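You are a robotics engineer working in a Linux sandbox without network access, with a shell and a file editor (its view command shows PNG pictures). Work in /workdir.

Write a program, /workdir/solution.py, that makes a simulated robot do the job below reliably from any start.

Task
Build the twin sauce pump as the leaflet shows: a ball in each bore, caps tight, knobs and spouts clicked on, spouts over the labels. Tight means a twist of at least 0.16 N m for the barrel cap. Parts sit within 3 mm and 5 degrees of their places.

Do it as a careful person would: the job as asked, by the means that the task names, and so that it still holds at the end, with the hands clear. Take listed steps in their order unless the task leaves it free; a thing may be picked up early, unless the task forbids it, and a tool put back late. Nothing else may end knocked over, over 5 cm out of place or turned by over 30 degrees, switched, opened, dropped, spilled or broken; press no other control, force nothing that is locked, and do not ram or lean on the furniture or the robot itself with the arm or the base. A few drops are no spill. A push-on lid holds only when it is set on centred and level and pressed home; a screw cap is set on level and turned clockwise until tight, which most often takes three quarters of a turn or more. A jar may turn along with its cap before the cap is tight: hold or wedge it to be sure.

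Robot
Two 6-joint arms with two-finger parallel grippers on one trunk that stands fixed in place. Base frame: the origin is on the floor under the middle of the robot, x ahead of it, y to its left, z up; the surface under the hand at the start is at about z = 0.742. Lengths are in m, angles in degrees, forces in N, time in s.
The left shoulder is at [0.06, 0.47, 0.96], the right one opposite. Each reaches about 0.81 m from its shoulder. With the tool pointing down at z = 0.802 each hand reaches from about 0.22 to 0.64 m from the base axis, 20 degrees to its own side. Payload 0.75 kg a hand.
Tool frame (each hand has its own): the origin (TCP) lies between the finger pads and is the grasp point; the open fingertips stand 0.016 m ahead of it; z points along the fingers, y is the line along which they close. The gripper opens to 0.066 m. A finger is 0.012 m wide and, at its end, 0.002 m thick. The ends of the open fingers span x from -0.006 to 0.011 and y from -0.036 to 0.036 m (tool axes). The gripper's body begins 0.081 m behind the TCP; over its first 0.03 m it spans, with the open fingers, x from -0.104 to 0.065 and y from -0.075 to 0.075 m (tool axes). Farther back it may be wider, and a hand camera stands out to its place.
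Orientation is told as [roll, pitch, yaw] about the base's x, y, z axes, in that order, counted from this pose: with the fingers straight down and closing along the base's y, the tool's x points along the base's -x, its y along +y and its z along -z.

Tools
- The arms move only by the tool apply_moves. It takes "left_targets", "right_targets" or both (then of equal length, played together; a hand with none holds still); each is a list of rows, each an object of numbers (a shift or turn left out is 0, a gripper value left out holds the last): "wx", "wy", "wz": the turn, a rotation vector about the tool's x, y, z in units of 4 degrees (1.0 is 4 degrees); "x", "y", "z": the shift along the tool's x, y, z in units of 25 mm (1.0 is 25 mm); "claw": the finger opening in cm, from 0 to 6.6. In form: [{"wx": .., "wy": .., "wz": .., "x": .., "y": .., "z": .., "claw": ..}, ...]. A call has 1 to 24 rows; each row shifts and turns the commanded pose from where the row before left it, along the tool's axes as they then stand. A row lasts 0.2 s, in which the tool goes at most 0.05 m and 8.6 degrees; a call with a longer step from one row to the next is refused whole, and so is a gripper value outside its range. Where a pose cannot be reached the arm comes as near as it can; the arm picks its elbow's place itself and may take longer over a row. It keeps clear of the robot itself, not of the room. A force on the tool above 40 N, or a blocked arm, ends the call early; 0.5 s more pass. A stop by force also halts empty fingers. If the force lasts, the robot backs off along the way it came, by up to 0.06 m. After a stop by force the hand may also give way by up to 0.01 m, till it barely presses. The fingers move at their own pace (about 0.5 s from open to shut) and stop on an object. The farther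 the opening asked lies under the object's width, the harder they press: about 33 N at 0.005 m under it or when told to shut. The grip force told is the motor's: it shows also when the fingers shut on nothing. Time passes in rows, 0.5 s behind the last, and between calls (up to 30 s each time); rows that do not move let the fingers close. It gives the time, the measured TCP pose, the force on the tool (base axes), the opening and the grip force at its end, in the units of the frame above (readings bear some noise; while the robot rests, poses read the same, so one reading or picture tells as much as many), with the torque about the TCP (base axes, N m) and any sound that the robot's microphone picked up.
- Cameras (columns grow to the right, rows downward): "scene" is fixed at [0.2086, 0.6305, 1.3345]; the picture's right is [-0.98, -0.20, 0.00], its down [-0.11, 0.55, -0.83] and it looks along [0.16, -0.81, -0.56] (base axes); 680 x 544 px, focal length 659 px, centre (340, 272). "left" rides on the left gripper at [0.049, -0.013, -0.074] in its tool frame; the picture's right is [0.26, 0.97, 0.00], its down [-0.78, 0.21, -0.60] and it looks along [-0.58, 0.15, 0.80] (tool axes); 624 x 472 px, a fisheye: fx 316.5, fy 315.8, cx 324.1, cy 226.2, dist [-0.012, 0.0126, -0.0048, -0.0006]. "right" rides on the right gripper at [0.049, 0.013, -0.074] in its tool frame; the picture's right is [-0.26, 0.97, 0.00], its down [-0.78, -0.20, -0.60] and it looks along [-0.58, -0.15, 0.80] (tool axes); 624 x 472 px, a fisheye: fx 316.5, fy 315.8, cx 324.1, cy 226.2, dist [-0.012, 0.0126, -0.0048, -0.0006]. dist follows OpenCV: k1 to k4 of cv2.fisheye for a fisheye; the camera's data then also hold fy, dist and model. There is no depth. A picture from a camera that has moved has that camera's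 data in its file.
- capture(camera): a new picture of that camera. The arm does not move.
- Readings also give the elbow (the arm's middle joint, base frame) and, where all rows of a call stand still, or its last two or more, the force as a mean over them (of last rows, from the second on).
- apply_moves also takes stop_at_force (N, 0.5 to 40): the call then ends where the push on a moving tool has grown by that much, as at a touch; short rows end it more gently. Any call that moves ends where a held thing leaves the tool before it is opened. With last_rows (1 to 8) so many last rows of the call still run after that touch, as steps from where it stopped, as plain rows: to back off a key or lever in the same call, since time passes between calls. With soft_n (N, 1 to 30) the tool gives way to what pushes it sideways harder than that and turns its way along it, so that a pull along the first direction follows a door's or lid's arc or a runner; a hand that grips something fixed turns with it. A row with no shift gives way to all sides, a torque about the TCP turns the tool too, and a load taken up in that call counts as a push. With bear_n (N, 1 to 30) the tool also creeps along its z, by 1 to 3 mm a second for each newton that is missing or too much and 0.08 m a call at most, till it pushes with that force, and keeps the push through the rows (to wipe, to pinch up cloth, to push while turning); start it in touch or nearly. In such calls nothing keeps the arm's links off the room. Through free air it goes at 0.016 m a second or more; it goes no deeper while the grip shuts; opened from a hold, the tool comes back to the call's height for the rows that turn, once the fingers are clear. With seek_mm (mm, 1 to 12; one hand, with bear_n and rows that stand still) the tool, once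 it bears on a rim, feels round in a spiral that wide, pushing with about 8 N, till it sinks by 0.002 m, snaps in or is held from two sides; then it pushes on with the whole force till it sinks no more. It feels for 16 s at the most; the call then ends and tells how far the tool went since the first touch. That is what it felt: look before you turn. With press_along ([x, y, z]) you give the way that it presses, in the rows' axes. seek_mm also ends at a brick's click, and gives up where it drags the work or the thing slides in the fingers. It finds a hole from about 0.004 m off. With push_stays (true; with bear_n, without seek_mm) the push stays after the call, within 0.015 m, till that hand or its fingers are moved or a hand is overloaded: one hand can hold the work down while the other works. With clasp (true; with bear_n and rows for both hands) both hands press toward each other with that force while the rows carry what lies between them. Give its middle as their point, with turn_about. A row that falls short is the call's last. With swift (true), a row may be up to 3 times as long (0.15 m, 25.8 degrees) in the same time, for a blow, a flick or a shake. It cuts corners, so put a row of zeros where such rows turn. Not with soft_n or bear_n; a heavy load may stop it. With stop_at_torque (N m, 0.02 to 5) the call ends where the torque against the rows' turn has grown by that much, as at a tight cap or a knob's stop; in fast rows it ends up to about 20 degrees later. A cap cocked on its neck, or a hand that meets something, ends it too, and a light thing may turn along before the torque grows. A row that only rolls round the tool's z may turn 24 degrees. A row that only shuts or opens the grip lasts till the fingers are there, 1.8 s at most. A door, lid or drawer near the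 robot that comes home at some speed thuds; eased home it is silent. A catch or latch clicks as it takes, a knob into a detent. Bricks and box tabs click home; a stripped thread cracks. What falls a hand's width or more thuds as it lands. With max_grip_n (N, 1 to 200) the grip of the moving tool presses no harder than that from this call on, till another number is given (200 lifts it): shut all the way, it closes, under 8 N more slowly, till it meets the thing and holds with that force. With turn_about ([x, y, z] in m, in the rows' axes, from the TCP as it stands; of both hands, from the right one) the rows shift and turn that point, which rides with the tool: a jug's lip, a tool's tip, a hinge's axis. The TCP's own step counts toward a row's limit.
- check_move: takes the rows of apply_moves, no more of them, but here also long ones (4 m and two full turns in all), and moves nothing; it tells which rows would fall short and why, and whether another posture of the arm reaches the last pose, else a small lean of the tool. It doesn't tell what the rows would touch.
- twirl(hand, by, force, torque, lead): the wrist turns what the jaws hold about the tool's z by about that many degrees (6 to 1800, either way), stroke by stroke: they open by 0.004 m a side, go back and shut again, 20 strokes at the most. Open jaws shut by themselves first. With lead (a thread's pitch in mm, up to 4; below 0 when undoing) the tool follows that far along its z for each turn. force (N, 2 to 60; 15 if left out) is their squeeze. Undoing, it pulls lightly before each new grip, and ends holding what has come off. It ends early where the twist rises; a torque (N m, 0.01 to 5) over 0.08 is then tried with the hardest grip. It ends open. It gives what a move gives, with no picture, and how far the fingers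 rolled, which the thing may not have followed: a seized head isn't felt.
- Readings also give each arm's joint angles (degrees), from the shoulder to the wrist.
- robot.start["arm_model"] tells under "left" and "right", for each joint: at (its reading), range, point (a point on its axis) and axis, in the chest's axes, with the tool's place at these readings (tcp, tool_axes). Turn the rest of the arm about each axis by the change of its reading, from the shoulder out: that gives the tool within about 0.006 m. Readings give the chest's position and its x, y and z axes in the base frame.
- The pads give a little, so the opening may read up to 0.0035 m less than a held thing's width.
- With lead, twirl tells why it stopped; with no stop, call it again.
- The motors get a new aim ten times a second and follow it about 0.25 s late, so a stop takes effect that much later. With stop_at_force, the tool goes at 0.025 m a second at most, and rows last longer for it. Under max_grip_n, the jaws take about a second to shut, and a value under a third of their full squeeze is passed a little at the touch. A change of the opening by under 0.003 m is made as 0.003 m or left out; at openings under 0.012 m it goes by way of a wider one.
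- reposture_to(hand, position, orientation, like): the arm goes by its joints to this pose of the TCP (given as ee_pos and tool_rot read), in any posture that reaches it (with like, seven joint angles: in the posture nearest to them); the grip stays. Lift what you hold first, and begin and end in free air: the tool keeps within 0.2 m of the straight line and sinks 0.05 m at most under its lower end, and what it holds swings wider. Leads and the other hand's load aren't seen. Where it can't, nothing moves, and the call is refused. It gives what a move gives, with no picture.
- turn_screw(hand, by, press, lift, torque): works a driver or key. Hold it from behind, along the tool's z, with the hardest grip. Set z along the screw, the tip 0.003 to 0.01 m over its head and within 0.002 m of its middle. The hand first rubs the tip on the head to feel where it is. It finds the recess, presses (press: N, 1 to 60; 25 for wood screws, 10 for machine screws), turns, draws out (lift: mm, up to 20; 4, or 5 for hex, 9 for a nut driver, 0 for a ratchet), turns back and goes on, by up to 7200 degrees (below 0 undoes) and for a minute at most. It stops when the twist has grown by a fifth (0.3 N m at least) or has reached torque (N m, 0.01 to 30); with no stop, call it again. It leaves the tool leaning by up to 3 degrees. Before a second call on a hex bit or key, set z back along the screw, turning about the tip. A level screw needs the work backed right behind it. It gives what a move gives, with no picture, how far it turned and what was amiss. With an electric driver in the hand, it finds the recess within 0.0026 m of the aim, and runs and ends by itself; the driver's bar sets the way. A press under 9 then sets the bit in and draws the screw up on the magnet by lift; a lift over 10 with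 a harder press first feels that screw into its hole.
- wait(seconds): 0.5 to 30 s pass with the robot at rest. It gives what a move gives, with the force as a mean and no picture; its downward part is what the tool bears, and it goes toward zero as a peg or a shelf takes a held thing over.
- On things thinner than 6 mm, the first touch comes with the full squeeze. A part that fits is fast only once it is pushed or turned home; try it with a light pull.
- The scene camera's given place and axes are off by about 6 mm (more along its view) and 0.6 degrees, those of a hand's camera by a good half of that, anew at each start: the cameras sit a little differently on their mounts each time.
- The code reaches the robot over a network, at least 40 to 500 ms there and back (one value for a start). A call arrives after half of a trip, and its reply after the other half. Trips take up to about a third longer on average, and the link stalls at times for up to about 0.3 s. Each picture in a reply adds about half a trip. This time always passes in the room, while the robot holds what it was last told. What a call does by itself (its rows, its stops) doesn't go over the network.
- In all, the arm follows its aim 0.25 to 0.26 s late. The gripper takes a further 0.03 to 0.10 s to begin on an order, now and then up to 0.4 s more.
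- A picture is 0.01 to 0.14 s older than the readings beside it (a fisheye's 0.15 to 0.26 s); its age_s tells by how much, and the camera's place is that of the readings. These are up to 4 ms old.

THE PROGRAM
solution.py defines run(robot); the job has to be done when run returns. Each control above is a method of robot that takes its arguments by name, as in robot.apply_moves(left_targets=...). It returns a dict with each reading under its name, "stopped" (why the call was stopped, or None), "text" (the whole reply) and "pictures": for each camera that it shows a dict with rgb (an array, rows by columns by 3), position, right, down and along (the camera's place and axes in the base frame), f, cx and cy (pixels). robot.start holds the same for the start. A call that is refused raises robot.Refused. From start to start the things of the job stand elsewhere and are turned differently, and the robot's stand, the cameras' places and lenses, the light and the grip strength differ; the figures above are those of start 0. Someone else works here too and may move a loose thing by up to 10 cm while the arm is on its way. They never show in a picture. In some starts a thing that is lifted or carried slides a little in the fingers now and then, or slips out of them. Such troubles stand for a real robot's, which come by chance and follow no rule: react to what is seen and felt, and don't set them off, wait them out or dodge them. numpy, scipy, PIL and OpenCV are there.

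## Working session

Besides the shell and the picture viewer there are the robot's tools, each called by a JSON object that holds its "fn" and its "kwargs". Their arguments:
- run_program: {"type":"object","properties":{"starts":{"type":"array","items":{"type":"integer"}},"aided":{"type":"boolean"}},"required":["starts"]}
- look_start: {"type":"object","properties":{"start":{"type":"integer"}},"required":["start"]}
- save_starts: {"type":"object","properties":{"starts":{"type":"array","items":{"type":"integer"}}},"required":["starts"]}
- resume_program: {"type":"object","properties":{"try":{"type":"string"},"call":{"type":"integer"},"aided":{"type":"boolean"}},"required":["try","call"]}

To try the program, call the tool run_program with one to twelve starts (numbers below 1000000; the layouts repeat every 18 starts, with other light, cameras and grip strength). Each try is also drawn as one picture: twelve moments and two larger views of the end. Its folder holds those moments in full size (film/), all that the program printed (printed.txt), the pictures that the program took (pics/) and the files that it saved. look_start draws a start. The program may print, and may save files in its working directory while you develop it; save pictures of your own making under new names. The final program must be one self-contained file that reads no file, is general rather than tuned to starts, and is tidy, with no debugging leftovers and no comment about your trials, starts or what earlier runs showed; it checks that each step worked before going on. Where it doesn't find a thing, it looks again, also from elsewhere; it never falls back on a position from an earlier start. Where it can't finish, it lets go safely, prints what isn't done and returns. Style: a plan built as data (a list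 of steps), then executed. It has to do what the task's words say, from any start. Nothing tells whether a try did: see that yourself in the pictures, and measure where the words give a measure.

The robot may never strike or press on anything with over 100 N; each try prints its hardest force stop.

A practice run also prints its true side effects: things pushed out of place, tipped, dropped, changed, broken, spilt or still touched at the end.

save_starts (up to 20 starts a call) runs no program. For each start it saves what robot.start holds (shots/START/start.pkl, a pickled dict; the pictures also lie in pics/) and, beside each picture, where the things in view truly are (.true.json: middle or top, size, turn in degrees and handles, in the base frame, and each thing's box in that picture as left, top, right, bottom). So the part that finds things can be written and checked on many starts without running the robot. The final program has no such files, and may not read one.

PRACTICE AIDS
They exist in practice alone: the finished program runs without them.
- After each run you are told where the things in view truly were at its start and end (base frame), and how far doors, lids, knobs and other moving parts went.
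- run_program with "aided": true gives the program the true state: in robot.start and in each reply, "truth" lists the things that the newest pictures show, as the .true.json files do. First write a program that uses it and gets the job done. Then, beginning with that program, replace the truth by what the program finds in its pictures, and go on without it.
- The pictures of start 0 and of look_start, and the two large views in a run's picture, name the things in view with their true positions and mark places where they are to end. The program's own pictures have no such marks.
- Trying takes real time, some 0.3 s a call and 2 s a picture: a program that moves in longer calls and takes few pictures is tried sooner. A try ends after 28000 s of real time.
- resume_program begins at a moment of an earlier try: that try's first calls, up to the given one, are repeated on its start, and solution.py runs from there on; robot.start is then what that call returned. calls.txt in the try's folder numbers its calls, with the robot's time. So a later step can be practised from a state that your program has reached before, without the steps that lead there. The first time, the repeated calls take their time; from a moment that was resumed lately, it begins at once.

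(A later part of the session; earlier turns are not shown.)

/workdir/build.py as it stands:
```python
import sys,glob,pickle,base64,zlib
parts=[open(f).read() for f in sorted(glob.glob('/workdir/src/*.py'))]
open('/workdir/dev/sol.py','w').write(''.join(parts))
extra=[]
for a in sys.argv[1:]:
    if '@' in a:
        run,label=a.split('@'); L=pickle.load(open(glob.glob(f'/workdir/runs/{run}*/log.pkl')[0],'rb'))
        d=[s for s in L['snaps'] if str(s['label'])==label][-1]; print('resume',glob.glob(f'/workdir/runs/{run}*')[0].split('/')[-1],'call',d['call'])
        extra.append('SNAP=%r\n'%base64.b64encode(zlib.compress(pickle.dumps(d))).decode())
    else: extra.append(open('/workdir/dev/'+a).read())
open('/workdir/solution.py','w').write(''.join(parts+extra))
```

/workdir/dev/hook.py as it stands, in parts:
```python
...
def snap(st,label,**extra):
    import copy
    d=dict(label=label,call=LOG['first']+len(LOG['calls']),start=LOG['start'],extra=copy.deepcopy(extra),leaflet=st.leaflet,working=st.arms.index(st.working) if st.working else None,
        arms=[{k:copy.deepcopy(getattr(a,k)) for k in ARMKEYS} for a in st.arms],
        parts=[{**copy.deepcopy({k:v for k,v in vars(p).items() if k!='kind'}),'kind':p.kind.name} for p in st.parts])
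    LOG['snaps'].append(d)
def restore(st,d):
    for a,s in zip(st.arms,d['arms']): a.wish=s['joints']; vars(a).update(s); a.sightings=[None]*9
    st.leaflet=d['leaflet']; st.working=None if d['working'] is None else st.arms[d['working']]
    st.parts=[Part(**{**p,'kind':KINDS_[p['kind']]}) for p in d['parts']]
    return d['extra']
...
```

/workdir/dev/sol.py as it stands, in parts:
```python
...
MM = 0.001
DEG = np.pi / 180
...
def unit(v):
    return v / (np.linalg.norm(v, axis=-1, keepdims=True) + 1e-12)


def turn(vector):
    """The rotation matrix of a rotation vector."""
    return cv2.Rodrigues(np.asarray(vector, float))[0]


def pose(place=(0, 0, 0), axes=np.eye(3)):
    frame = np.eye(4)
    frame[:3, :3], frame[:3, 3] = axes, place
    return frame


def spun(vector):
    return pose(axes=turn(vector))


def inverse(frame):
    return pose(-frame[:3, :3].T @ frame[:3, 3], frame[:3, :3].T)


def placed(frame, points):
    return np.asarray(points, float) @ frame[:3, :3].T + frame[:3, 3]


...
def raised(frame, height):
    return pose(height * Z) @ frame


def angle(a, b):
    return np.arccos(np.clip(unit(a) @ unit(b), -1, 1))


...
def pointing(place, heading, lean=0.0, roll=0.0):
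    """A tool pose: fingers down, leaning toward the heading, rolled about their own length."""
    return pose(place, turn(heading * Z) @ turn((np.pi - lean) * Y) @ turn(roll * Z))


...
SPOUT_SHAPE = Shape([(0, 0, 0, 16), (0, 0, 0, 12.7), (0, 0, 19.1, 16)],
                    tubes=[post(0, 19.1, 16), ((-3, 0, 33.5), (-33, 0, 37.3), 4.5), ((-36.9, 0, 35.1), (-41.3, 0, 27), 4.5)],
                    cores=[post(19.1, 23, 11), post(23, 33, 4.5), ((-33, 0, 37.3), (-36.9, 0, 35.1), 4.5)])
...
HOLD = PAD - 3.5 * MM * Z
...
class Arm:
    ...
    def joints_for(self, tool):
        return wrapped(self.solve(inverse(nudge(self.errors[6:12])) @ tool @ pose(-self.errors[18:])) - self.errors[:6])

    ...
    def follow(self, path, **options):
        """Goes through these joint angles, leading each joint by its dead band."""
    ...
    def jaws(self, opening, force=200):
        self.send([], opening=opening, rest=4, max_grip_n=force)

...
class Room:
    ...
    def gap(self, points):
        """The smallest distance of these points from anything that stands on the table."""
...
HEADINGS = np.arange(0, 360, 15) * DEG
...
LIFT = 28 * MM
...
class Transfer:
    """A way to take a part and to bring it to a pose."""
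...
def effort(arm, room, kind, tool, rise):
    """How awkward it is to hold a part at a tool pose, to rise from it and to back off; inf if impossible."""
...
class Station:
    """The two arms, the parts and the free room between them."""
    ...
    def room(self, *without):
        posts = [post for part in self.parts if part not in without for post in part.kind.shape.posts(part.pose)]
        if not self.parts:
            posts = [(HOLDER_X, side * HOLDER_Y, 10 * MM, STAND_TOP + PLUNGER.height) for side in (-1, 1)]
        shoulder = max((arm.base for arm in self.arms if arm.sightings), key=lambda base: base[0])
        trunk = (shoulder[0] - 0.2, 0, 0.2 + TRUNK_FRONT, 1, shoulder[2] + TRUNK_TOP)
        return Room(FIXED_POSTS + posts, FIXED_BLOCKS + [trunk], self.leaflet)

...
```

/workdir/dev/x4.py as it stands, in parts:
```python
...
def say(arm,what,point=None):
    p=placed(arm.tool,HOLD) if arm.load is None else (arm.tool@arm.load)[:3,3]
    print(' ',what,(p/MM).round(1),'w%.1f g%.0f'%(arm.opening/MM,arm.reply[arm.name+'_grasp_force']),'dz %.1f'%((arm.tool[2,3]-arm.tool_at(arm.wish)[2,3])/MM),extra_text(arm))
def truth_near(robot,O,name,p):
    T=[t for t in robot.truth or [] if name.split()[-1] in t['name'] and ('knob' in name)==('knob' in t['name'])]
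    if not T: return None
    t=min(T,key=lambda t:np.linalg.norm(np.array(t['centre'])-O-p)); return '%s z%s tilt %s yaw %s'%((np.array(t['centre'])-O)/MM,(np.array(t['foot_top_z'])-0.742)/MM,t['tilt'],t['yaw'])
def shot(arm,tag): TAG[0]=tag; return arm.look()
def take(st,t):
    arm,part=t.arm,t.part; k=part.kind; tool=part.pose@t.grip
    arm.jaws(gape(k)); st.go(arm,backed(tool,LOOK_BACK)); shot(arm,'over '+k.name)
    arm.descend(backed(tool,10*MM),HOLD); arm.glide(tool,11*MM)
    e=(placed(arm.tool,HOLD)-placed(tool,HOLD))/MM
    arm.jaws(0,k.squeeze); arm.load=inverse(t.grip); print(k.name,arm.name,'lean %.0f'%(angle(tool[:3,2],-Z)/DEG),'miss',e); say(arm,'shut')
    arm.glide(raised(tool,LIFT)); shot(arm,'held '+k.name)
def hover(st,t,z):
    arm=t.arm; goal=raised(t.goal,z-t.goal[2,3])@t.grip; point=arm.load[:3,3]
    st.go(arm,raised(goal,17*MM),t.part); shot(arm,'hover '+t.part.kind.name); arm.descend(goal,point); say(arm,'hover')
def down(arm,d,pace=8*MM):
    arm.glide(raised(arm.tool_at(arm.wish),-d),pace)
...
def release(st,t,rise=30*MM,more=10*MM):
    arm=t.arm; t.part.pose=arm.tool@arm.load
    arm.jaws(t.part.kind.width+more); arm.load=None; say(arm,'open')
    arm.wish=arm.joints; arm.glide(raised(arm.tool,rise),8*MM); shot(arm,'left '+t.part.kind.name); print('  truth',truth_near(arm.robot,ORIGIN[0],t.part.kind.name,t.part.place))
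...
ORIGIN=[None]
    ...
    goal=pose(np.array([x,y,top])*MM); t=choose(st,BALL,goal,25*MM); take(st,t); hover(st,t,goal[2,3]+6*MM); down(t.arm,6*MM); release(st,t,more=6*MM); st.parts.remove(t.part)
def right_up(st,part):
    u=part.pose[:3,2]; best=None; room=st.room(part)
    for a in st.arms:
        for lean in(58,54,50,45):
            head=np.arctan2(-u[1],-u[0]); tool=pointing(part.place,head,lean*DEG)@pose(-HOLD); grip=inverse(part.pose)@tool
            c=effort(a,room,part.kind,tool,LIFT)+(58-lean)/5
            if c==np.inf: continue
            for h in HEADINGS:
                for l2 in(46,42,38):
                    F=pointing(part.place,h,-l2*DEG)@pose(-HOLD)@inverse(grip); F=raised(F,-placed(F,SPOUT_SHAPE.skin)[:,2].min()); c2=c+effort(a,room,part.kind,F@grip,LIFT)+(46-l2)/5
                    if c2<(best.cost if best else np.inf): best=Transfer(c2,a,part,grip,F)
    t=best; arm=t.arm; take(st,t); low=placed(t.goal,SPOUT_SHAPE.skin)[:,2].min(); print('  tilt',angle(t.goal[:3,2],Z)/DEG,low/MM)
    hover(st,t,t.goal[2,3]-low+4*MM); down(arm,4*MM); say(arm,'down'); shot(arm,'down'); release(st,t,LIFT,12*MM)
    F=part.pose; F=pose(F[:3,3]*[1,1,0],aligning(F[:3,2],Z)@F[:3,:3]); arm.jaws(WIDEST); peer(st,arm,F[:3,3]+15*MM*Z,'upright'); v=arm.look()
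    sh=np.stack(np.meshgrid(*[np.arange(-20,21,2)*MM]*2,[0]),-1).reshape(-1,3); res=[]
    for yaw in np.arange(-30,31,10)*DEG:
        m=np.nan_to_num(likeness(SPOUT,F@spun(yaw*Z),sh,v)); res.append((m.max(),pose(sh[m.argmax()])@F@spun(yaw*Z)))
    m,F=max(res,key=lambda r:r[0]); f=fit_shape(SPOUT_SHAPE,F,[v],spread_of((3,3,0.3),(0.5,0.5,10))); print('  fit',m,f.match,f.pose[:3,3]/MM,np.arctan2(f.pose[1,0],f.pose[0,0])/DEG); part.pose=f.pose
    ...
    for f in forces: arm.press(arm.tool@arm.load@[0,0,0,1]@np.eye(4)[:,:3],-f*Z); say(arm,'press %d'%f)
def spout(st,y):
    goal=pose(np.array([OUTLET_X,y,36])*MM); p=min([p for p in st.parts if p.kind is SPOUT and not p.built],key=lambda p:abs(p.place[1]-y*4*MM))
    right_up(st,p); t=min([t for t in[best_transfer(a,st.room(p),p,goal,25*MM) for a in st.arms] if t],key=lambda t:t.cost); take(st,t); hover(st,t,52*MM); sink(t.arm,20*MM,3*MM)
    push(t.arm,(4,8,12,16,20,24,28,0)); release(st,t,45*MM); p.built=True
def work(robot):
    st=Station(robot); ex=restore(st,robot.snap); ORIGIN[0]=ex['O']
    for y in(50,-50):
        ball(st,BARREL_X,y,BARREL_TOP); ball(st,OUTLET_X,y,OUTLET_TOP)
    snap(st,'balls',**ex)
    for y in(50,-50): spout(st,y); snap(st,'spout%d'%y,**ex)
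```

{"fn": "resume_program", "kwargs": {"try": "010_start0", "call": 65, "aided": true}}

```text
start 0: the program crashed; ended at 383 s after 151 calls; force stops 0; side effects: none; picture: runs/018_start0/film.png
truly, at the start (base frame, m): valve ball middle [0.321, 0.178, 0.749], turned -19.0 degrees; valve ball middle [0.617, -0.178, 0.749], turned 89.0 degrees; plunger middle [0.57, 0.155, 0.815], turned 90.0 degrees; return spring middle [0.398, 0.113, 0.76], turned 58.0 degrees; portion collar middle [0.298, -0.031, 0.748], turned 19.0 degrees; valve ball middle [0.508, 0.088, 0.749], turned 154.0 degrees; valve ball middle [0.343, -0.026, 0.749], turned 22.0 degrees; plunger middle [0.57, -0.335, 0.815], turned 90.0 degrees; return spring middle [0.609, -0.267, 0.76], turned 130.0 degrees; portion collar middle [0.47, -0.239, 0.748], turned 120.0 degrees; barrel cap middle [0.561, -0.053, 0.75], turned 80.0 degrees; plunger knob middle [0.338, -0.14, 0.754], turned -64.0 degrees; spout middle [0.339, 0.094, 0.754], turned -85.0 degrees; barrel cap middle [0.415, -0.348, 0.75], turned -5.0 degrees; plunger knob middle [0.348, -0.232, 0.754], turned 13.0 degrees; spout middle [0.293, -0.215, 0.754], turned 5.0 degrees
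truly, at the end (base frame, m): plunger middle [0.57, 0.155, 0.815], turned 90.0 degrees; return spring middle [0.398, 0.113, 0.76], turned 58.0 degrees; portion collar middle [0.298, -0.031, 0.748], turned 19.0 degrees; plunger middle [0.57, -0.335, 0.815], turned 90.0 degrees; return spring middle [0.609, -0.267, 0.76], turned 130.0 degrees; barrel cap middle [0.561, -0.053, 0.75], turned 80.0 degrees; plunger knob middle [0.338, -0.14, 0.754], turned -64.0 degrees; spout middle [0.376, -0.019, 0.754], turned 78.0 degrees; barrel cap middle [0.415, -0.348, 0.75], turned -5.0 degrees; plunger knob middle [0.348, -0.232, 0.754], turned 13.0 degrees; spout middle [0.293, -0.215, 0.754], turned 5.0 degrees; twin pump body middle [0.45, -0.09, 0.785], turned -90.0 degrees; juice beaker middle [0.335, -0.458, 0.778], turned 90.0 degrees; juice beaker middle [0.335, -0.538, 0.778], turned 90.0 degrees; juice beaker middle [0.415, -0.458, 0.778], turned 90.0 degrees; juice beaker middle [0.415, -0.538, 0.778], turned 90.0 degrees
.83]
  shut [165.4 -87.7  -1.2] w13.6 g14 dz -1.2 
  hover [ 25.1 -49.6  93.7] w13.6 g13 dz 2.3 
  open [ 24.7 -49.2  94.7] w20.6 g0 dz 1.8 
  truth [ 25. -50.  19.] z[ 8. 29.] tilt 100 yaw 123.0
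ball left lean 40 miss [0.44 1.55 1.17]
  shut [-128.9  269.4   -0.7] w13.6 g13 dz -0.7 
  hover [-21.1 -49.7  54.6] w13.6 g12 dz -0.6 
  open [-21.  -50.8  57.3] w20.6 g0 dz 0.6 
  truth [-21. -50.  19.] z[ 6. 31.] tilt 37 yaw 81.0
spout right lean 54 miss [-0.82 -1.36 -1.72]
  shut [-130.5  197.1   23.1] w30.7 g33 dz -1.3 
  tilt 37.66580701896232 0.0
  hover [-126.1  185.8   14.1] w30.7 g33 dz 0.5 
  down [-126.   186.4   11.3] w30.7 g33 dz 1.7 
  open [-128.3  191.3   17.2] w43.7 g0 dz 0.4 
  truth [-160.  209.   12.] z[-16.  41.] tilt 129 yaw 136.0
  fit 0.2834374584563984 0.14166666666666666 [-145.73  207.38    0.  ] 18.346150874743795
spout left lean 18 miss [-1.76  1.12  0.45]
  shut [-146.2  207.5    0.8] w32.8 g33 dz 0.8 
  hover [-21.4  50.4  48.6] w30.7 g33 dz -3.4 
  touch [-21.4  50.3  48.6] w30.7 g32 dz -0.4 
  press 4 [-21.5  50.2  48.3] w30.7 g33 dz -0.7 
  press 8 [-21.6  50.   48.2] w30.6 g33 dz -0.8 
  press 12 [-22.3  50.6  47.3] w30.5 g32 dz -1.7 
  press 16 [-25.4  51.9  44.5] w30.4 g32 dz -4.5 
  press 20 [-36.1  58.   26.8] w26.4 g33 dz -22.3 
  press 24 [-36.7  58.8  25.6] w25.9 g31 dz -23.5 
  press 28 [-39.4  60.5  22.7] w25.4 g29 dz -26.4 
  press 0 [-38.3  58.8  25. ] w25.3 g29 dz -24.2 
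  open [-37.4  59.1  32.8] w42.2 g0 dz -25.3 
  truth [-74.  71.  12.] z[-14.  37.] tilt 99 yaw 78.0
Traceback (most recent call last):
  File "solution.py", line 1070, in run
    try: work(robot)
         ~~~~^^^^^^^
  File "solution.py", line 1144, in work
    for y in(50,-50): spout(st,y); snap(st,'spout%d'%y,**ex)
                      ~~~~~^^^^^^
  File "solution.py", line 1137, in spout
    right_up(st,p); t=min([t for t in[best_transfer(a,st.room(p),p,goal,25*MM) for a in st.arms] if t],key=lambda t:t.cost); take(st,t); hover(st,t,52*MM); sink(t.arm,20*MM,3*MM)
    ~~~~~~~~^^^^^^
  File "solution.py", line 1126, in right_up
    t=best; arm=t.arm; take(st,t); low=placed(t.goal,SPOUT_SHAPE.skin)[:,2].min(); print('  tilt',angle(t.goal[:3,2],Z)/DEG,low/MM)
                ^^^^^
AttributeError: 'NoneType' object has no attribute 'arm'
```

```bash
cd /workdir && python3 - <<'E'
p='dev/x4.py'; s=open(p).read()
a=s.index('def right_up'); b=s.index("    F=part.pose; F=pose(")
s=s[:a]+'''def right_up(st,part,l1,l2,G):
    u=part.pose[:3,2]; best=None; room=st.room(part); hold=placed(part.pose,13*MM*Z)
    for a in st.arms:
        for lean in(l1,l1-10,l1-20):
            head=np.arctan2(-u[1],-u[0]); tool=pointing(hold,head,lean*DEG)@pose(-HOLD); grip=inverse(part.pose)@tool
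            c=effort(a,room,part.kind,tool,LIFT)+(l1-lean)/5
            if c==np.inf: continue
            for h in HEADINGS:
                for dx in(0,0.03,0.06):
                    F=pointing(hold+dx*X,h,-l2*DEG)@pose(-HOLD)@inverse(grip); F=raised(F,-placed(F,SPOUT_SHAPE.skin)[:,2].min()); c2=c+effort(a,room,part.kind,raised(F@grip,-6*MM),LIFT)+dx*20
                    if room.gap(placed(F,SPOUT_SHAPE.skin))<0.025: continue
                    if c2<(best.cost if best else np.inf): best=Transfer(c2,a,part,grip,F)
    t=best; arm=t.arm; take(st,t); u=t.goal[:3,2]; tau=angle(u,Z); print('  tilt',tau/DEG)
    hover(st,t,t.goal[2,3]+4*MM); down(arm,5*MM); arm.jaws(0,G); say(arm,'down'); shot(arm,'down'); print('  truth',truth_near(arm.robot,ORIGIN[0],'spout',part.place))
    axis=unit(np.cross(u,Z)); c=t.goal[:3,3]+16*MM*unit(np.cross(axis,np.cross(axis,Z)*0+u)*-1); c=min([c,2*t.goal[:3,3]-c],key=lambda p:p[2]); tool=t.goal@t.grip; h0=placed(tool,HOLD)
    path=[]
    for a in np.linspace(0,tau-8*DEG,10)[1:]:
        p=c+turn(axis*a)@(h0-c); path.append(arm.joints_for(pose(p-h0-2*MM*Z)@tool))
    arm.follow(path,rest=1); say(arm,'rolled'); shot(arm,'rolled'); print('  truth',truth_near(arm.robot,ORIGIN[0],'spout',part.place))
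    release(st,t,LIFT,12*MM); part.pose=pose(c)@spun(axis*tau)@pose(-c)@t.goal
'''+s[b:]
s=s.replace("def spout(st,y):","def spout(st,y,*a):").replace("right_up(st,p); t=min","right_up(st,p,*a); snap(st,'up%d'%y,O=ORIGIN[0]); t=min")
a=s.index('def work(')
s=s[:a]+'''def work(robot):
    st=Station(robot); ex=restore(st,robot.snap); ORIGIN[0]=ex['O']
    for y,a in((50,(40,36,4)),(-50,(30,36,2))): spout(st,y,*a); snap(st,'spout%d'%y,**ex)
'''
open(p,'w').write(s)
E
python3 build.py hook.py x4.py 018_start0@balls
```

```text
resume 018_start0 call 159
```

```bash
cd /workdir && ls && ls runs && wc -l src/*.py dev/hook.py dev/x4.py && cat build.py && tail -5 runs/018_start0/calls.txt && sed -n 155,162p runs/018_start0/calls.txt | cut -c1-200
```

```text
build.py
dev
pics
runs
shots
solution.py
src
start0
tmp
002_start1
003_start0
004_start0
005_start1
005_start10
005_start2
006_start0
007_start0
007_start5
007_start9
008_start0
008_start5
009_start0
009_start5
010_start0
010_start3
010_start5
011_start0
012_start0
013_start0
014_start0
015_start0
016_start0
017_start0
018_start0
   86 src/a_geometry.py
  100 src/b_shapes.py
   75 src/c_models.py
  237 src/d_vision.py
  232 src/e_arm.py
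   74 src/f_room.py
   92 src/g_grips.py
  120 src/h_station.py
   55 dev/hook.py
   77 dev/x4.py
 1148 total
import sys,glob,pickle,base64,zlib
parts=[open(f).read() for f in sorted(glob.glob('/workdir/src/*.py'))]
open('/workdir/dev/sol.py','w').write(''.join(parts))
extra=[]
for a in sys.argv[1:]:
    if '@' in a:
        run,label=a.split('@'); L=pickle.load(open(glob.glob(f'/workdir/runs/{run}*/log.pkl')[0],'rb'))
        d=[s for s in L['snaps'] if str(s['label'])==label][-1]; print('resume',glob.glob(f'/workdir/runs/{run}*')[0].split('/')[-1],'call',d['call'])
        extra.append('SNAP=%r\n'%base64.b64encode(zlib.compress(pickle.dumps(d))).decode())
    else: extra.append(open('/workdir/dev/'+a).read())
open('/workdir/solution.py','w').write(''.join(parts+extra))
212 376.6 s apply_moves
213 378.5 s apply_moves
214 380.4 s apply_moves
215 382.5 s apply_moves
216 382.6 s capture
155 280.0 s apply_moves
156 281.1 s apply_moves
157 283.1 s apply_moves
158 284.8 s apply_moves
159 284.9 s capture
160 286.8 s apply_moves
161 291.6 s apply_moves
162 297.1 s apply_moves
```

```bash
cd /workdir && cat src/a_geometry.py src/b_shapes.py src/c_models.py
```

```text
"""Builds the twin sauce pump with two soft arms and their hand cameras.

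All work is planned in the station frame: its origin lies on the mat under the middle of the pump's
plate, x points from the labels to the barrels and y to the ketchup side. Each arm is calibrated
against the pump by its own camera. Lengths are in m, angles in radians unless they are named.
"""
from dataclasses import dataclass
from functools import cached_property

import cv2
import numpy as np
from scipy.optimize import least_squares
from scipy.spatial.transform import Rotation

MM = 0.001
DEG = np.pi / 180
X, Y, Z = np.eye(3)


class Trouble(Exception):
    """A step did not go as planned."""


# ---------------------------------------------------------------------------------------------
# Poses (4 x 4 matrices)
# ---------------------------------------------------------------------------------------------

def unit(v):
    return v / (np.linalg.norm(v, axis=-1, keepdims=True) + 1e-12)


def turn(vector):
    """The rotation matrix of a rotation vector."""
    return cv2.Rodrigues(np.asarray(vector, float))[0]


def pose(place=(0, 0, 0), axes=np.eye(3)):
    frame = np.eye(4)
    frame[:3, :3], frame[:3, 3] = axes, place
    return frame


def spun(vector):
    return pose(axes=turn(vector))


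def inverse(frame):
    return pose(-frame[:3, :3].T @ frame[:3, 3], frame[:3, :3].T)


def placed(frame, points):
    return np.asarray(points, float) @ frame[:3, :3].T + frame[:3, 3]


def nudge(step):
    """The pose of a shift and a rotation vector."""
    return pose(step[:3], turn(step[3:]))


def between(start, end):
    """The step for which start @ nudge(step) is end."""
    change = inverse(start) @ end
    return np.r_[change[:3, 3], Rotation.from_matrix(change[:3, :3]).as_rotvec()]


def raised(frame, height):
    return pose(height * Z) @ frame


def angle(a, b):
    return np.arccos(np.clip(unit(a) @ unit(b), -1, 1))


def wrapped(angles):
    return (angles + np.pi) % (2 * np.pi) - np.pi


def aligning(a, b):
    """The smallest rotation that takes direction a to direction b."""
    return turn(unit(np.cross(a, b)) * angle(a, b))


def pointing(place, heading, lean=0.0, roll=0.0):
    """A tool pose: fingers down, leaning toward the heading, rolled about their own length."""
    return pose(place, turn(heading * Z) @ turn((np.pi - lean) * Y) @ turn(roll * Z))


# ---------------------------------------------------------------------------------------------
# Shapes
# ---------------------------------------------------------------------------------------------

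def along(a, b, spacing):
    count = max(2, int(np.linalg.norm(b - a) / spacing))
    shares = (np.arange(count) + 0.5) / count
    return a + shares[:, None] * (b - a), np.tile(unit(b - a), (count, 1))


def around(centre, axis, radius, spacing):
    u = unit(np.cross(axis, X if abs(axis[0]) < 0.9 else Y))
    v = np.cross(axis, u)
    angles = np.linspace(0, 2 * np.pi, max(12, int(2 * np.pi * radius / spacing)), endpoint=False)
    cos, sin = np.cos(angles)[:, None], np.sin(angles)[:, None]
    return centre + radius * (cos * u + sin * v), cos * v - sin * u


class Shape:
    """The edges and solids of a thing in its own frame, given in mm.

    rings: level circles (x, y, z, radius); lines: pairs of ends; tubes: solid cylinders (end, end,
    radius); cores: cylinders that hide what is behind them but show no edge.
    """

    def __init__(self, rings=(), lines=(), tubes=(), cores=(), spacing=2.0):
        self.spacing = spacing * MM
        self.edges = [around(np.array(ring[:3]) * MM, Z, ring[3] * MM, self.spacing) for ring in rings]
        self.edges += [along(np.array(a) * MM, np.array(b) * MM, self.spacing) for a, b in lines]
        self.tubes = [(np.array(a) * MM, np.array(b) * MM, r * MM) for a, b, r in tubes]
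        self.solids = self.tubes + [(np.array(a) * MM, np.array(b) * MM, r * MM) for a, b, r in cores]
        self.skin = np.vstack([around(centre, unit(b - a), radius, 8 * MM)[0] for a, b, radius in self.solids
                               for centre in np.linspace(a, b, int(np.linalg.norm(b - a) / 0.015) + 2)])
        self.middle = (self.skin.min(0) + self.skin.max(0)) / 2
        self.span = np.linalg.norm(self.skin - self.middle, axis=1).max()

    def outline(self, eye):
        """Points on the edges seen from the eye, and the edges' directions there."""
        edges = list(self.edges)
        for a, b, radius in self.tubes:
            axis = unit(b - a)
            offset = eye - a - axis * ((eye - a) @ axis)
            cos = radius / np.linalg.norm(offset)
            if cos < 0.95:
                for side in (-1, 1):
                    out = cos * unit(offset) + side * np.sqrt(1 - cos ** 2) * np.cross(axis, unit(offset))
                    edges.append(along(a + radius * out, b + radius * out, self.spacing))
        points, tangents = (np.vstack(column) for column in zip(*edges))
        seen = ~self.hides(points, eye, -0.5 * MM)
        return points[seen], tangents[seen]

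    def patches(self, eye):
        """Points that are seen on the thing, and points that are seen just beside it."""
        sight = unit(self.middle - eye)
        u = unit(np.cross(sight, [0.6, 0.8, 0]))
        ticks = np.linspace(-1, 1, 19) * (self.span + 5 * MM)
        points = self.middle + (ticks[:, None, None] * u + ticks[:, None] * np.cross(sight, u)).reshape(-1, 3)
        behind = eye + 2 * (points - eye)
        on, fringe, near = (self.hides(behind, eye, margin * MM) for margin in (-0.5, 1, 5))
        return points[on], points[near & ~fringe]

    def posts(self, frame):
        """Upright cylinders (x, y, radius, top) that cover the thing."""
        posts = []
        for a, b, radius in self.solids:
            a, b = placed(frame, [a, b])
            slant = np.hypot(*(b - a)[:2])
            rise = radius * slant / np.linalg.norm(b - a)
            centres = np.linspace(a, b, int(slant / radius) + 2) if slant > 2 * MM else [max(a, b, key=lambda c: c[2])]
            posts += [(*centre[:2], radius, centre[2] + rise) for centre in centres]
        return posts

    def hides(self, points, eye, margin):
        """Which of the points lie behind a solid that is grown by the margin."""
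        hidden = np.zeros(len(points), bool)
        sight = eye - points
        for a, b, radius in self.solids:
            axis, length = unit(b - a), np.linalg.norm(b - a)
            height, climb = (points - a) @ axis, sight @ axis + 1e-12
            start, run = points - a - height[:, None] * axis, sight - climb[:, None] * axis
            square, mixed = (run ** 2).sum(1) + 1e-12, (start * run).sum(1)
            root = mixed ** 2 - square * ((start ** 2).sum(1) - (radius + margin) ** 2)
            half = np.sqrt(np.maximum(root, 0))
            low, high = (-margin - height) / climb, (length + margin - height) / climb
            enter = np.maximum(np.maximum((-mixed - half) / square, np.minimum(low, high)), 0)
            leave = np.minimum(np.minimum((-mixed + half) / square, np.maximum(low, high)), 1)
            hidden |= (root > 0) & (leave > enter)
        return hidden


def post(bottom, top, radius, x=0, y=0):
    return (x, y, bottom), (x, y, top), radius


def rectangle(x0, x1, y0, y1, z):
    corners = [(x0, y0, z), (x1, y0, z), (x1, y1, z), (x0, y1, z)]
    return list(zip(corners, corners[1:] + corners[:1]))


TABLE_HEIGHT = 0.742
PLATE_TOP = 5.0
BARREL_X, OUTLET_X, SIDE_Y = 25.0, -21.1, 50.0
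BARREL_TOP, OUTLET_TOP = 85.4, 49.2
LABEL = (-54.8, -40.0, 15.9, 84.1, 5.7)


def pump_shape():
    rings, tubes, cores = [], [], []
    lines = rectangle(-54.6, 54.6, -89.4, 89.4, PLATE_TOP)
    for side in (-1, 1):
        y = side * SIDE_Y
        lines += rectangle(*LABEL[:2], side * LABEL[2], side * LABEL[3], LABEL[4])
        rings += [(BARREL_X, y, z, r) for z, r in ((PLATE_TOP, 17.8), (BARREL_TOP, 17.3), (BARREL_TOP - 1.7, 12.8))]
        rings += [(OUTLET_X, y, z, r) for z, r in ((PLATE_TOP, 15.4), (OUTLET_TOP - 0.5, 12), (OUTLET_TOP - 0.9, 8.3))]
        tubes += [post(PLATE_TOP, BARREL_TOP - 1.5, 17.8, BARREL_X, y), post(PLATE_TOP, 34, 15.4, OUTLET_X, y),
                  post(37, OUTLET_TOP - 1, 12, OUTLET_X, y)]
        cores.append(post(33, 38, 12, OUTLET_X, y))
    return Shape(rings, lines, tubes, cores=cores, spacing=3.5)


PUMP = pump_shape()


@dataclass(frozen=True, eq=False)
class Kind:
    """A kind of part. Its frame has the origin under its middle and z up, as it is built in."""
    name: str
    look: str           # what tells it from the table: red, yellow, light, dark or shiny
    shape: Shape
    width: float        # between the jaws
    height: float
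    grip: float         # where the pads hold it, above its foot
    squeeze: float      # N


def kind(name, look, shape, width, height, grip, squeeze):
    return Kind(name, look, shape, width * MM, height * MM, grip * MM, squeeze)


CAP_SHAPE = Shape([(0, 0, 17, 21.8), (0, 0, 0, 22.9), (0, 0, 17, 5.5)], tubes=[post(0, 14, 22.9)], cores=[post(14, 17, 21.8)])
COLLAR_SHAPE = Shape([(0, 0, 11.5, 12.3), (0, 0, 0.3, 12.3), (0, 0, 12, 5.2)], tubes=[post(0, 11.8, 12.3)], spacing=1.5)
KNOB_SHAPE = Shape([(0, 0, 25, 12.95), (0, 0, 20.9, 16.85), (0, 0, 9.5, 16.85)], tubes=[post(9.5, 20.9, 16.85)],
                   cores=[post(20.9, 25, 12.95), post(0, 9.5, 9)])
SPOUT_SHAPE = Shape([(0, 0, 0, 16), (0, 0, 0, 12.7), (0, 0, 19.1, 16)],
                    tubes=[post(0, 19.1, 16), ((-3, 0, 33.5), (-33, 0, 37.3), 4.5), ((-36.9, 0, 35.1), (-41.3, 0, 27), 4.5)],
                    cores=[post(19.1, 23, 11), post(23, 33, 4.5), ((-33, 0, 37.3), (-36.9, 0, 35.1), 4.5)])
PLUNGER_SHAPE = Shape([(0, 0, 16, 12.5), (0, 0, 112, 4), (0, 0, 122, 2.2)],
                      tubes=[post(0, 16, 12.5), post(16, 112, 4), post(112, 121, 3)])

# Of a ball, only the side that mirrors the room stands out; the rest mirrors the mat.
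BALL = kind("ball", "shiny", Shape([(0, 0, 10.3, 5.8)], cores=[post(6.8, 13.8, 5.8)]), 15, 15, 7.5, 15)
SPOUT = kind("spout", "light", SPOUT_SHAPE, 32, 43, 9, 200)
PLUNGER = kind("plunger", "light", PLUNGER_SHAPE, 8, 122, 100, 200)
CAPS = {colour: kind(f"{colour} cap", colour, CAP_SHAPE, 46, 17, 8, 200) for colour in ("red", "yellow")}
SPRING = kind("spring", "shiny", Shape([(0, 0, 36, 9)], tubes=[post(0, 36, 9)]), 18, 36, 22, 12)
COLLARS = {colour: kind(f"{colour} collar", colour, COLLAR_SHAPE, 24.6, 12, 6.5, 20) for colour in ("red", "yellow")}
KNOB = kind("knob", "dark", KNOB_SHAPE, 33.7, 25, 14, 200)

# The finger on the tool's +y side with the jaws shut: edges that its camera sees sharply, and the
# corners of its tip, shank and root.
FINGER_EDGES = [((5.5, -0.05, 15.65), (-0.5, -0.05, 15.6)), ((-2.3, 0.16, 13.5), (-24.1, 6.24, -46.9)),
                ((0.05, 2.39, -7.2), (-15.8, 6.81, -51.1)), ((8.6, 2.44, 14.1), (15.8, 18.83, -22.3))]
FINGER_TIP = [(-1.6, 0, 15.6), (8.3, 0, 15.6), (-1.6, 1.8, 15.6), (8.3, 1.8, 15.6)]
FINGER_SHANK = [(-17.8, 4.5, -29.5), (19, 4.5, -29.5), (-17.8, 18, -29.5), (17.2, 22.1, -29.5)]
FINGER_ROOT = [(-27, 7, -55), (29, 7, -55), (-27, 27, -55), (29, 28, -55), (25, 27, -40), (25, 5.5, -40),
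               (-25, 7, -81), (24, 7, -81), (-25, 28, -81), (24, 28, -81)]
PAD = np.array([3.3, 0, 15.6]) * MM
HOLD = PAD - 3.5 * MM * Z
WIDEST = 66 * MM


def finger(points, opening, side):
    return (np.array(points) * MM + opening / 2 * Y) * [1, side, 1]
```

```bash
cd /workdir && cat src/d_vision.py
```

```text
# ---------------------------------------------------------------------------------------------
# Pictures and the fitting of shapes to them
# ---------------------------------------------------------------------------------------------

class View:
    """A picture of a hand's fisheye camera, with the camera's pose in the station frame."""

    def __init__(self, picture, tool, mount, opening, joints=None):
        self.picture, self.joints = picture, joints
        self.rgb = np.ascontiguousarray(picture["rgb"])
        self.focal = np.array([picture["f"], picture["fy"]])
        self.centre = np.array([picture["cx"], picture["cy"]])
        self.lens = np.r_[np.asarray(picture["dist"])[::-1], 1]
        self.opening = opening
        self.locate(tool, mount)

    def locate(self, tool, mount):
        self.tool, self.camera = tool, tool @ mount
        self.eye = self.camera[:3, 3]
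        clear = np.zeros(self.rgb.shape[:2], np.uint8)
        cv2.circle(clear, tuple(int(c) for c in self.centre), int(0.98 * self.focal[0]), 1, -1)
        for side in (-1, 1):
            for corners in (FINGER_TIP + FINGER_SHANK, FINGER_SHANK + FINGER_ROOT):
                corners = finger(corners, self.opening, side)
                self.paint(clear, placed(tool, corners), 0)
        self.clear = cv2.erode(clear, np.ones((7, 7)), borderValue=0) > 0

    @cached_property
    def smooth(self):
        return blurred(self.rgb.astype(np.float32) / 255, 0.8)

    @cached_property
    def grain(self):
        """The edges as vectors at twice their angle, spread over about 1.5 mm."""
        across, down = (cv2.Sobel(np.sqrt(self.smooth + 0.02), -1, *order) / 8 for order in ((1, 0), (0, 1)))
        field = np.dstack([(across ** 2 - down ** 2).sum(2), (2 * across * down).sum(2)])
        field /= (across ** 2 + down ** 2).sum(2, keepdims=True) + 0.012 ** 2
        spread = np.clip(1.3 * MM * self.focal[0] / self.eye[2], 1, 3)
        return blurred(field, spread) * np.float32(np.hypot(1, spread / 2))

    @cached_property
    def looks(self):
        """For each look of a part, how much each pixel has it."""
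        red, yellow = colours(self.rgb)
        grey = self.smooth.mean(2)
        small = cv2.resize(self.rgb, None, fx=0.25, fy=0.25, interpolation=cv2.INTER_AREA).mean(2).astype(np.uint8)
        reach = int(np.clip(0.012 * self.focal[0] / self.eye[2], 8, 30))
        ground = cv2.resize(cv2.medianBlur(small, 2 * reach + 1), grey.shape[::-1]).astype(np.float32) / 255 + 0.02
        plain = ~(red | yellow)
        detail = np.abs(grey - cv2.medianBlur(grey, 5)) + 0.5 * np.abs(grey - blurred(grey, 1.5))
        looks = {"red": red, "yellow": yellow, "light": plain * np.clip((grey / ground - 1.1) / 0.4, 0, 1),
                 "dark": plain * np.clip((0.95 - grey / ground) / 0.25, 0, 1),
                 "shiny": np.clip((blurred(detail, 1.2) / np.sqrt(ground) - 0.008) / 0.03, 0, 1)}
        return {name: blurred(look.astype(np.float32), 0.8) for name, look in looks.items()}

    def paint(self, mask, corners, value):
        """Fills the picture of the convex body with these corners."""
        shares = np.linspace(0, 1, 9)[:, None, None, None]
        pixels = self.project(shares * corners[:, None] + (1 - shares) * corners[None]).reshape(-1, 2)
        cv2.fillConvexPoly(mask, cv2.convexHull(np.round(pixels).astype(np.int32)), value)

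    def project(self, points):
        local = (np.asarray(points) - self.eye) @ self.camera[:3, :3]
        radius = np.hypot(local[..., 0], local[..., 1]) + 1e-12
        off_axis = np.minimum(np.arctan2(radius, local[..., 2]), 1.5)
        bent = off_axis * np.polyval(self.lens, off_axis ** 2)
        return local[..., :2] * (bent / radius)[..., None] * self.focal + self.centre

    def rays(self, pixels):
        flat = (np.asarray(pixels, float) - self.centre) / self.focal
        bent = np.linalg.norm(flat, axis=-1, keepdims=True)
        off_axis = bent
        for _ in range(4):
            off_axis = bent / np.polyval(self.lens, off_axis ** 2)
        return np.concatenate([unit(flat) * np.sin(off_axis), np.cos(off_axis)], -1) @ self.camera[:3, :3].T

    def shows(self, pixels):
        """Which pixels lie in the picture and beside the fingers."""
        height, width = self.clear.shape
        index = np.clip(np.round(pixels).astype(int), 0, [width - 1, height - 1])
        return self.clear[index[..., 1], index[..., 0]]

    def edges(self, pixels, normals, reach):
        """How far along each normal the nearest strong edge lies (pixels), and its strength."""
        steps = np.arange(-reach - 1, reach + 1.01, 0.5)
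        line = pixels[:, None] + steps[:, None] * normals[:, None]
        sideways = (normals[:, ::-1] * [-1, 1])[:, None]
        profile = sum(sample(self.smooth, line + shift * sideways) for shift in (-1.5, 0, 1.5)) / 3
        slope = np.linalg.norm(profile[:, 2:] - profile[:, :-2], axis=2)
        slope /= np.sqrt(profile[:, 1:-1].mean(2) + 0.05)
        inner = slope[:, 1:-1]
        peaks = (inner >= slope[:, :-2]) & (inner > slope[:, 2:])
        merit = np.sqrt(inner) * peaks * np.exp(-(steps[2:-2] / reach) ** 2)
        best, rows = merit.argmax(1), np.arange(len(pixels))
        before, top, after = (slope[rows, best + k] for k in range(3))
        offset = steps[best + 2] + 0.25 * (before - after) / np.minimum(before - 2 * top + after, -1e-9)
        return np.clip(offset, -reach, reach), top * peaks[rows, best]


def blurred(image, spread):
    return cv2.GaussianBlur(image, (0, 0), spread)


def sample(image, pixels):
    pixels = pixels.astype(np.float32)
    return cv2.remap(image, pixels[..., 0], pixels[..., 1], cv2.INTER_LINEAR, borderMode=cv2.BORDER_REPLICATE)


@dataclass
class Fit:
    pose: np.ndarray
    firmness: np.ndarray    # the inverse covariance of a step from the pose
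    match: float            # the share of the visible outline that lies on an edge
    count: int              # how many points of the outline are visible


def visible_outline(shape, frame, view, others):
    points, tangents = shape.outline(placed(inverse(frame), view.eye))
    world = placed(frame, points)
    seen = view.shows(view.project(world))
    for other, place in others:
        back = inverse(place)
        seen &= ~other.hides(placed(back, world), placed(back, view.eye), 0.7 * MM)
    return points[seen], tangents[seen]


def edge_errors(view, frame, points, tangents, reach):
    """The edges' offsets in pixels, their weights, and the offsets' change with a step of the pose."""
    world = placed(frame, points)
    pixels = view.project(world)
    slopes = np.stack([view.project(world + 1e-5 * axis) - pixels for axis in frame[:3, :3].T], -1) / 1e-5
    normals = unit(np.einsum("nij,nj->ni", slopes, tangents))[:, ::-1] * [-1, 1]
    offsets, strength = view.edges(pixels, normals, reach)
    pull = np.einsum("ni,nij->nj", normals, slopes)
    return offsets, np.clip((strength - 0.015) / 0.07, 0, 1), np.hstack([pull, np.cross(points, pull)])


def fit_outline(outline, guess, views, spread, reaches):
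    """Moves the guess till the outline lies on edges. The spread says how far it is likely off."""
    steps = np.diag(spread) if np.ndim(spread) == 1 else spread
    frame, prior = guess, np.linalg.inv(steps @ steps.T)
    firmness, match, count = prior, 0.0, 0
    for reach in reaches:
        visible = [(view, *outline(frame, view)) for view in views]
        found = [edge_errors(view, frame, points, tangents, reach) for view, points, tangents in visible if len(points)]
        if not found:
            return Fit(frame, prior, 0.0, 0)
        offsets, trust, slopes = (np.concatenate(column) for column in zip(*found))
        drift, step, scale = between(guess, frame), np.zeros(6), max(reach / 5, 0.45)
        for widen in (3, 2, 1, 1, 1):
            weights = trust / (1 + ((offsets - slopes @ step) / (scale * widen)) ** 2) / (2 * scale) ** 2
            firmness = prior + slopes.T @ (weights[:, None] * slopes)
            step = np.linalg.solve(firmness, slopes.T @ (weights * offsets) - prior @ drift)
        frame = frame @ nudge(step)
        match, count = np.mean((np.abs(offsets - slopes @ step) < 0.8) & (trust > 0.1)), len(offsets)
    return Fit(frame, firmness, match, count)


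def fit_shape(shape, guess, views, spread, reaches=(6, 4, 3, 2), others=()):
    return fit_outline(lambda frame, view: visible_outline(shape, frame, view, others), guess, views, spread, reaches)


def spread_of(shift_mm, turn_degrees):
    return np.r_[np.broadcast_to(shift_mm, 3) * MM, np.broadcast_to(turn_degrees, 3) * DEG]


def fit_fingers(pictures, mount):
    """Finds the open fingers, which stay in place in pictures taken from different poses."""
    blend = np.mean([picture["rgb"] for picture in pictures], axis=0).astype(np.uint8)
    view = View({**pictures[0], "rgb": blend}, pose(), mount, WIDEST)
    edges = [along(*finger(edge, WIDEST, side), 2 * MM) for edge in FINGER_EDGES for side in (-1, 1)]
    points, tangents = (np.vstack(column) for column in zip(*edges))
    grey = blurred(np.sqrt(view.smooth.mean(2)), 1.5)
    slope = np.dstack([cv2.Sobel(grey, -1, 1, 0), cv2.Sobel(grey, -1, 0, 1)])
    normals = unit(view.project(points + MM * tangents) - view.project(points))[:, ::-1] * [-1, 1]
    steps = np.arange(-11, 11.1, 1) * MM
    shifts = np.stack(np.meshgrid(steps, steps, steps), -1).reshape(-1, 3)
    merits = np.sqrt(np.abs((sample(slope, view.project(points + shifts[:, None])) * normals).sum(2))).mean(1)
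    fits = [fit_outline(lambda frame, view: (points, tangents), pose(shift), [view], spread_of(5, 0.4), (6, 4, 3, 2, 2))
            for shift in shifts[np.argsort(-merits)[:12]]]
    return max(fits, key=lambda fit: fit.match)


def colours(rgb):
    """Masks of the red and of the yellow pixels."""
    hue, saturation, value = np.moveaxis(cv2.cvtColor(rgb, cv2.COLOR_RGB2HSV), -1, 0)
    red = ((hue < 9) | (hue > 168)) & (saturation > 85) & (value > 60)
    yellow = (hue > 15) & (hue < 36) & (saturation > 85) & (value > 80)
    return red, yellow


def find_labels(view, centre, span, headings):
    """Searches round the centre for the pump's two labels; gives a merit and the pump's pose."""
    masks = [cv2.morphologyEx(mask.astype(np.uint8), cv2.MORPH_CLOSE, np.ones((5, 5))).astype(np.float32)
             for mask in colours(view.rgb)]
    cell = 2 * MM
    x, y = np.meshgrid(np.arange(-7, 8) * cell, np.arange(-48, 49) * cell, indexing="ij")
    inside = (np.abs(x) < 7.4 * MM) & (np.abs(y) > LABEL[2] * MM) & (np.abs(y) < LABEL[3] * MM)
    patterns = [(np.where(inside, 1, -0.7) * (side * y > 0) / inside.sum() * 2).astype(np.float32) for side in (1, -1)]
    xs, ys = np.arange(-span, span, cell), np.arange(-span - 0.1, span + 0.1, cell)
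    grid = np.stack(np.meshgrid(xs, ys, [0], indexing="ij"), -1)[:, :, 0]
    best = (0, None)
    for heading in headings:
        for height in (-12 * MM, 0, 12 * MM):
            plane = pose(centre + height * Z, turn(heading * Z))
            pixels = view.project(placed(plane, grid))
            red, yellow = (np.maximum(cv2.matchTemplate(sample(mask, pixels) * view.shows(pixels), pattern, cv2.TM_CCORR), 0)
                           for mask, pattern in zip(masks, patterns))
            merit = np.sqrt(red * yellow)
            i, j = np.unravel_index(merit.argmax(), merit.shape)
            if merit[i, j] > best[0]:
                middle = np.array([(LABEL[0] + LABEL[1]) / 2, 0, LABEL[4]]) * MM
                best = (merit[i, j], plane @ pose(grid[i + 7, j + 48] - middle))
    return best



def likeness(kind, frame, shifts, view):
    """How much the picture looks like the part at the pose, for each of the shifts; nan where it is hidden."""
    eye = placed(inverse(frame), view.eye)
    middle = placed(frame, kind.shape.middle)
    offsets = (view.project(middle + shifts) - view.project(middle))[:, None]
    on, beside = (view.project(placed(frame, points)) + offsets for points in kind.shape.patches(eye))
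    seen = view.shows(on)
    inside = (sample(view.looks[kind.look], on) * seen).sum(1) / (seen.sum(1) + 1e-9)
    open_beside = view.shows(beside)
    outside = (sample(view.looks[kind.look], beside) * open_beside).sum(1) / (open_beside.sum(1) + 1e-9)
    if kind.look == "shiny":
        merit = inside - outside
    else:
        points, tangents = kind.shape.outline(eye)
        pixels = view.project(placed(frame, points))
        u, v = unit(view.project(placed(frame, points + 1e-4 * tangents)) - pixels).T
        edges = (sample(view.grain, pixels + offsets) * np.c_[v ** 2 - u ** 2, -2 * u * v]).sum(2).mean(1)
        merit = np.sqrt(np.maximum(edges, 0) * np.maximum(inside - 0.6 * outside, 0))
    return np.where(seen.mean(1) > 0.7, merit, np.nan)
```

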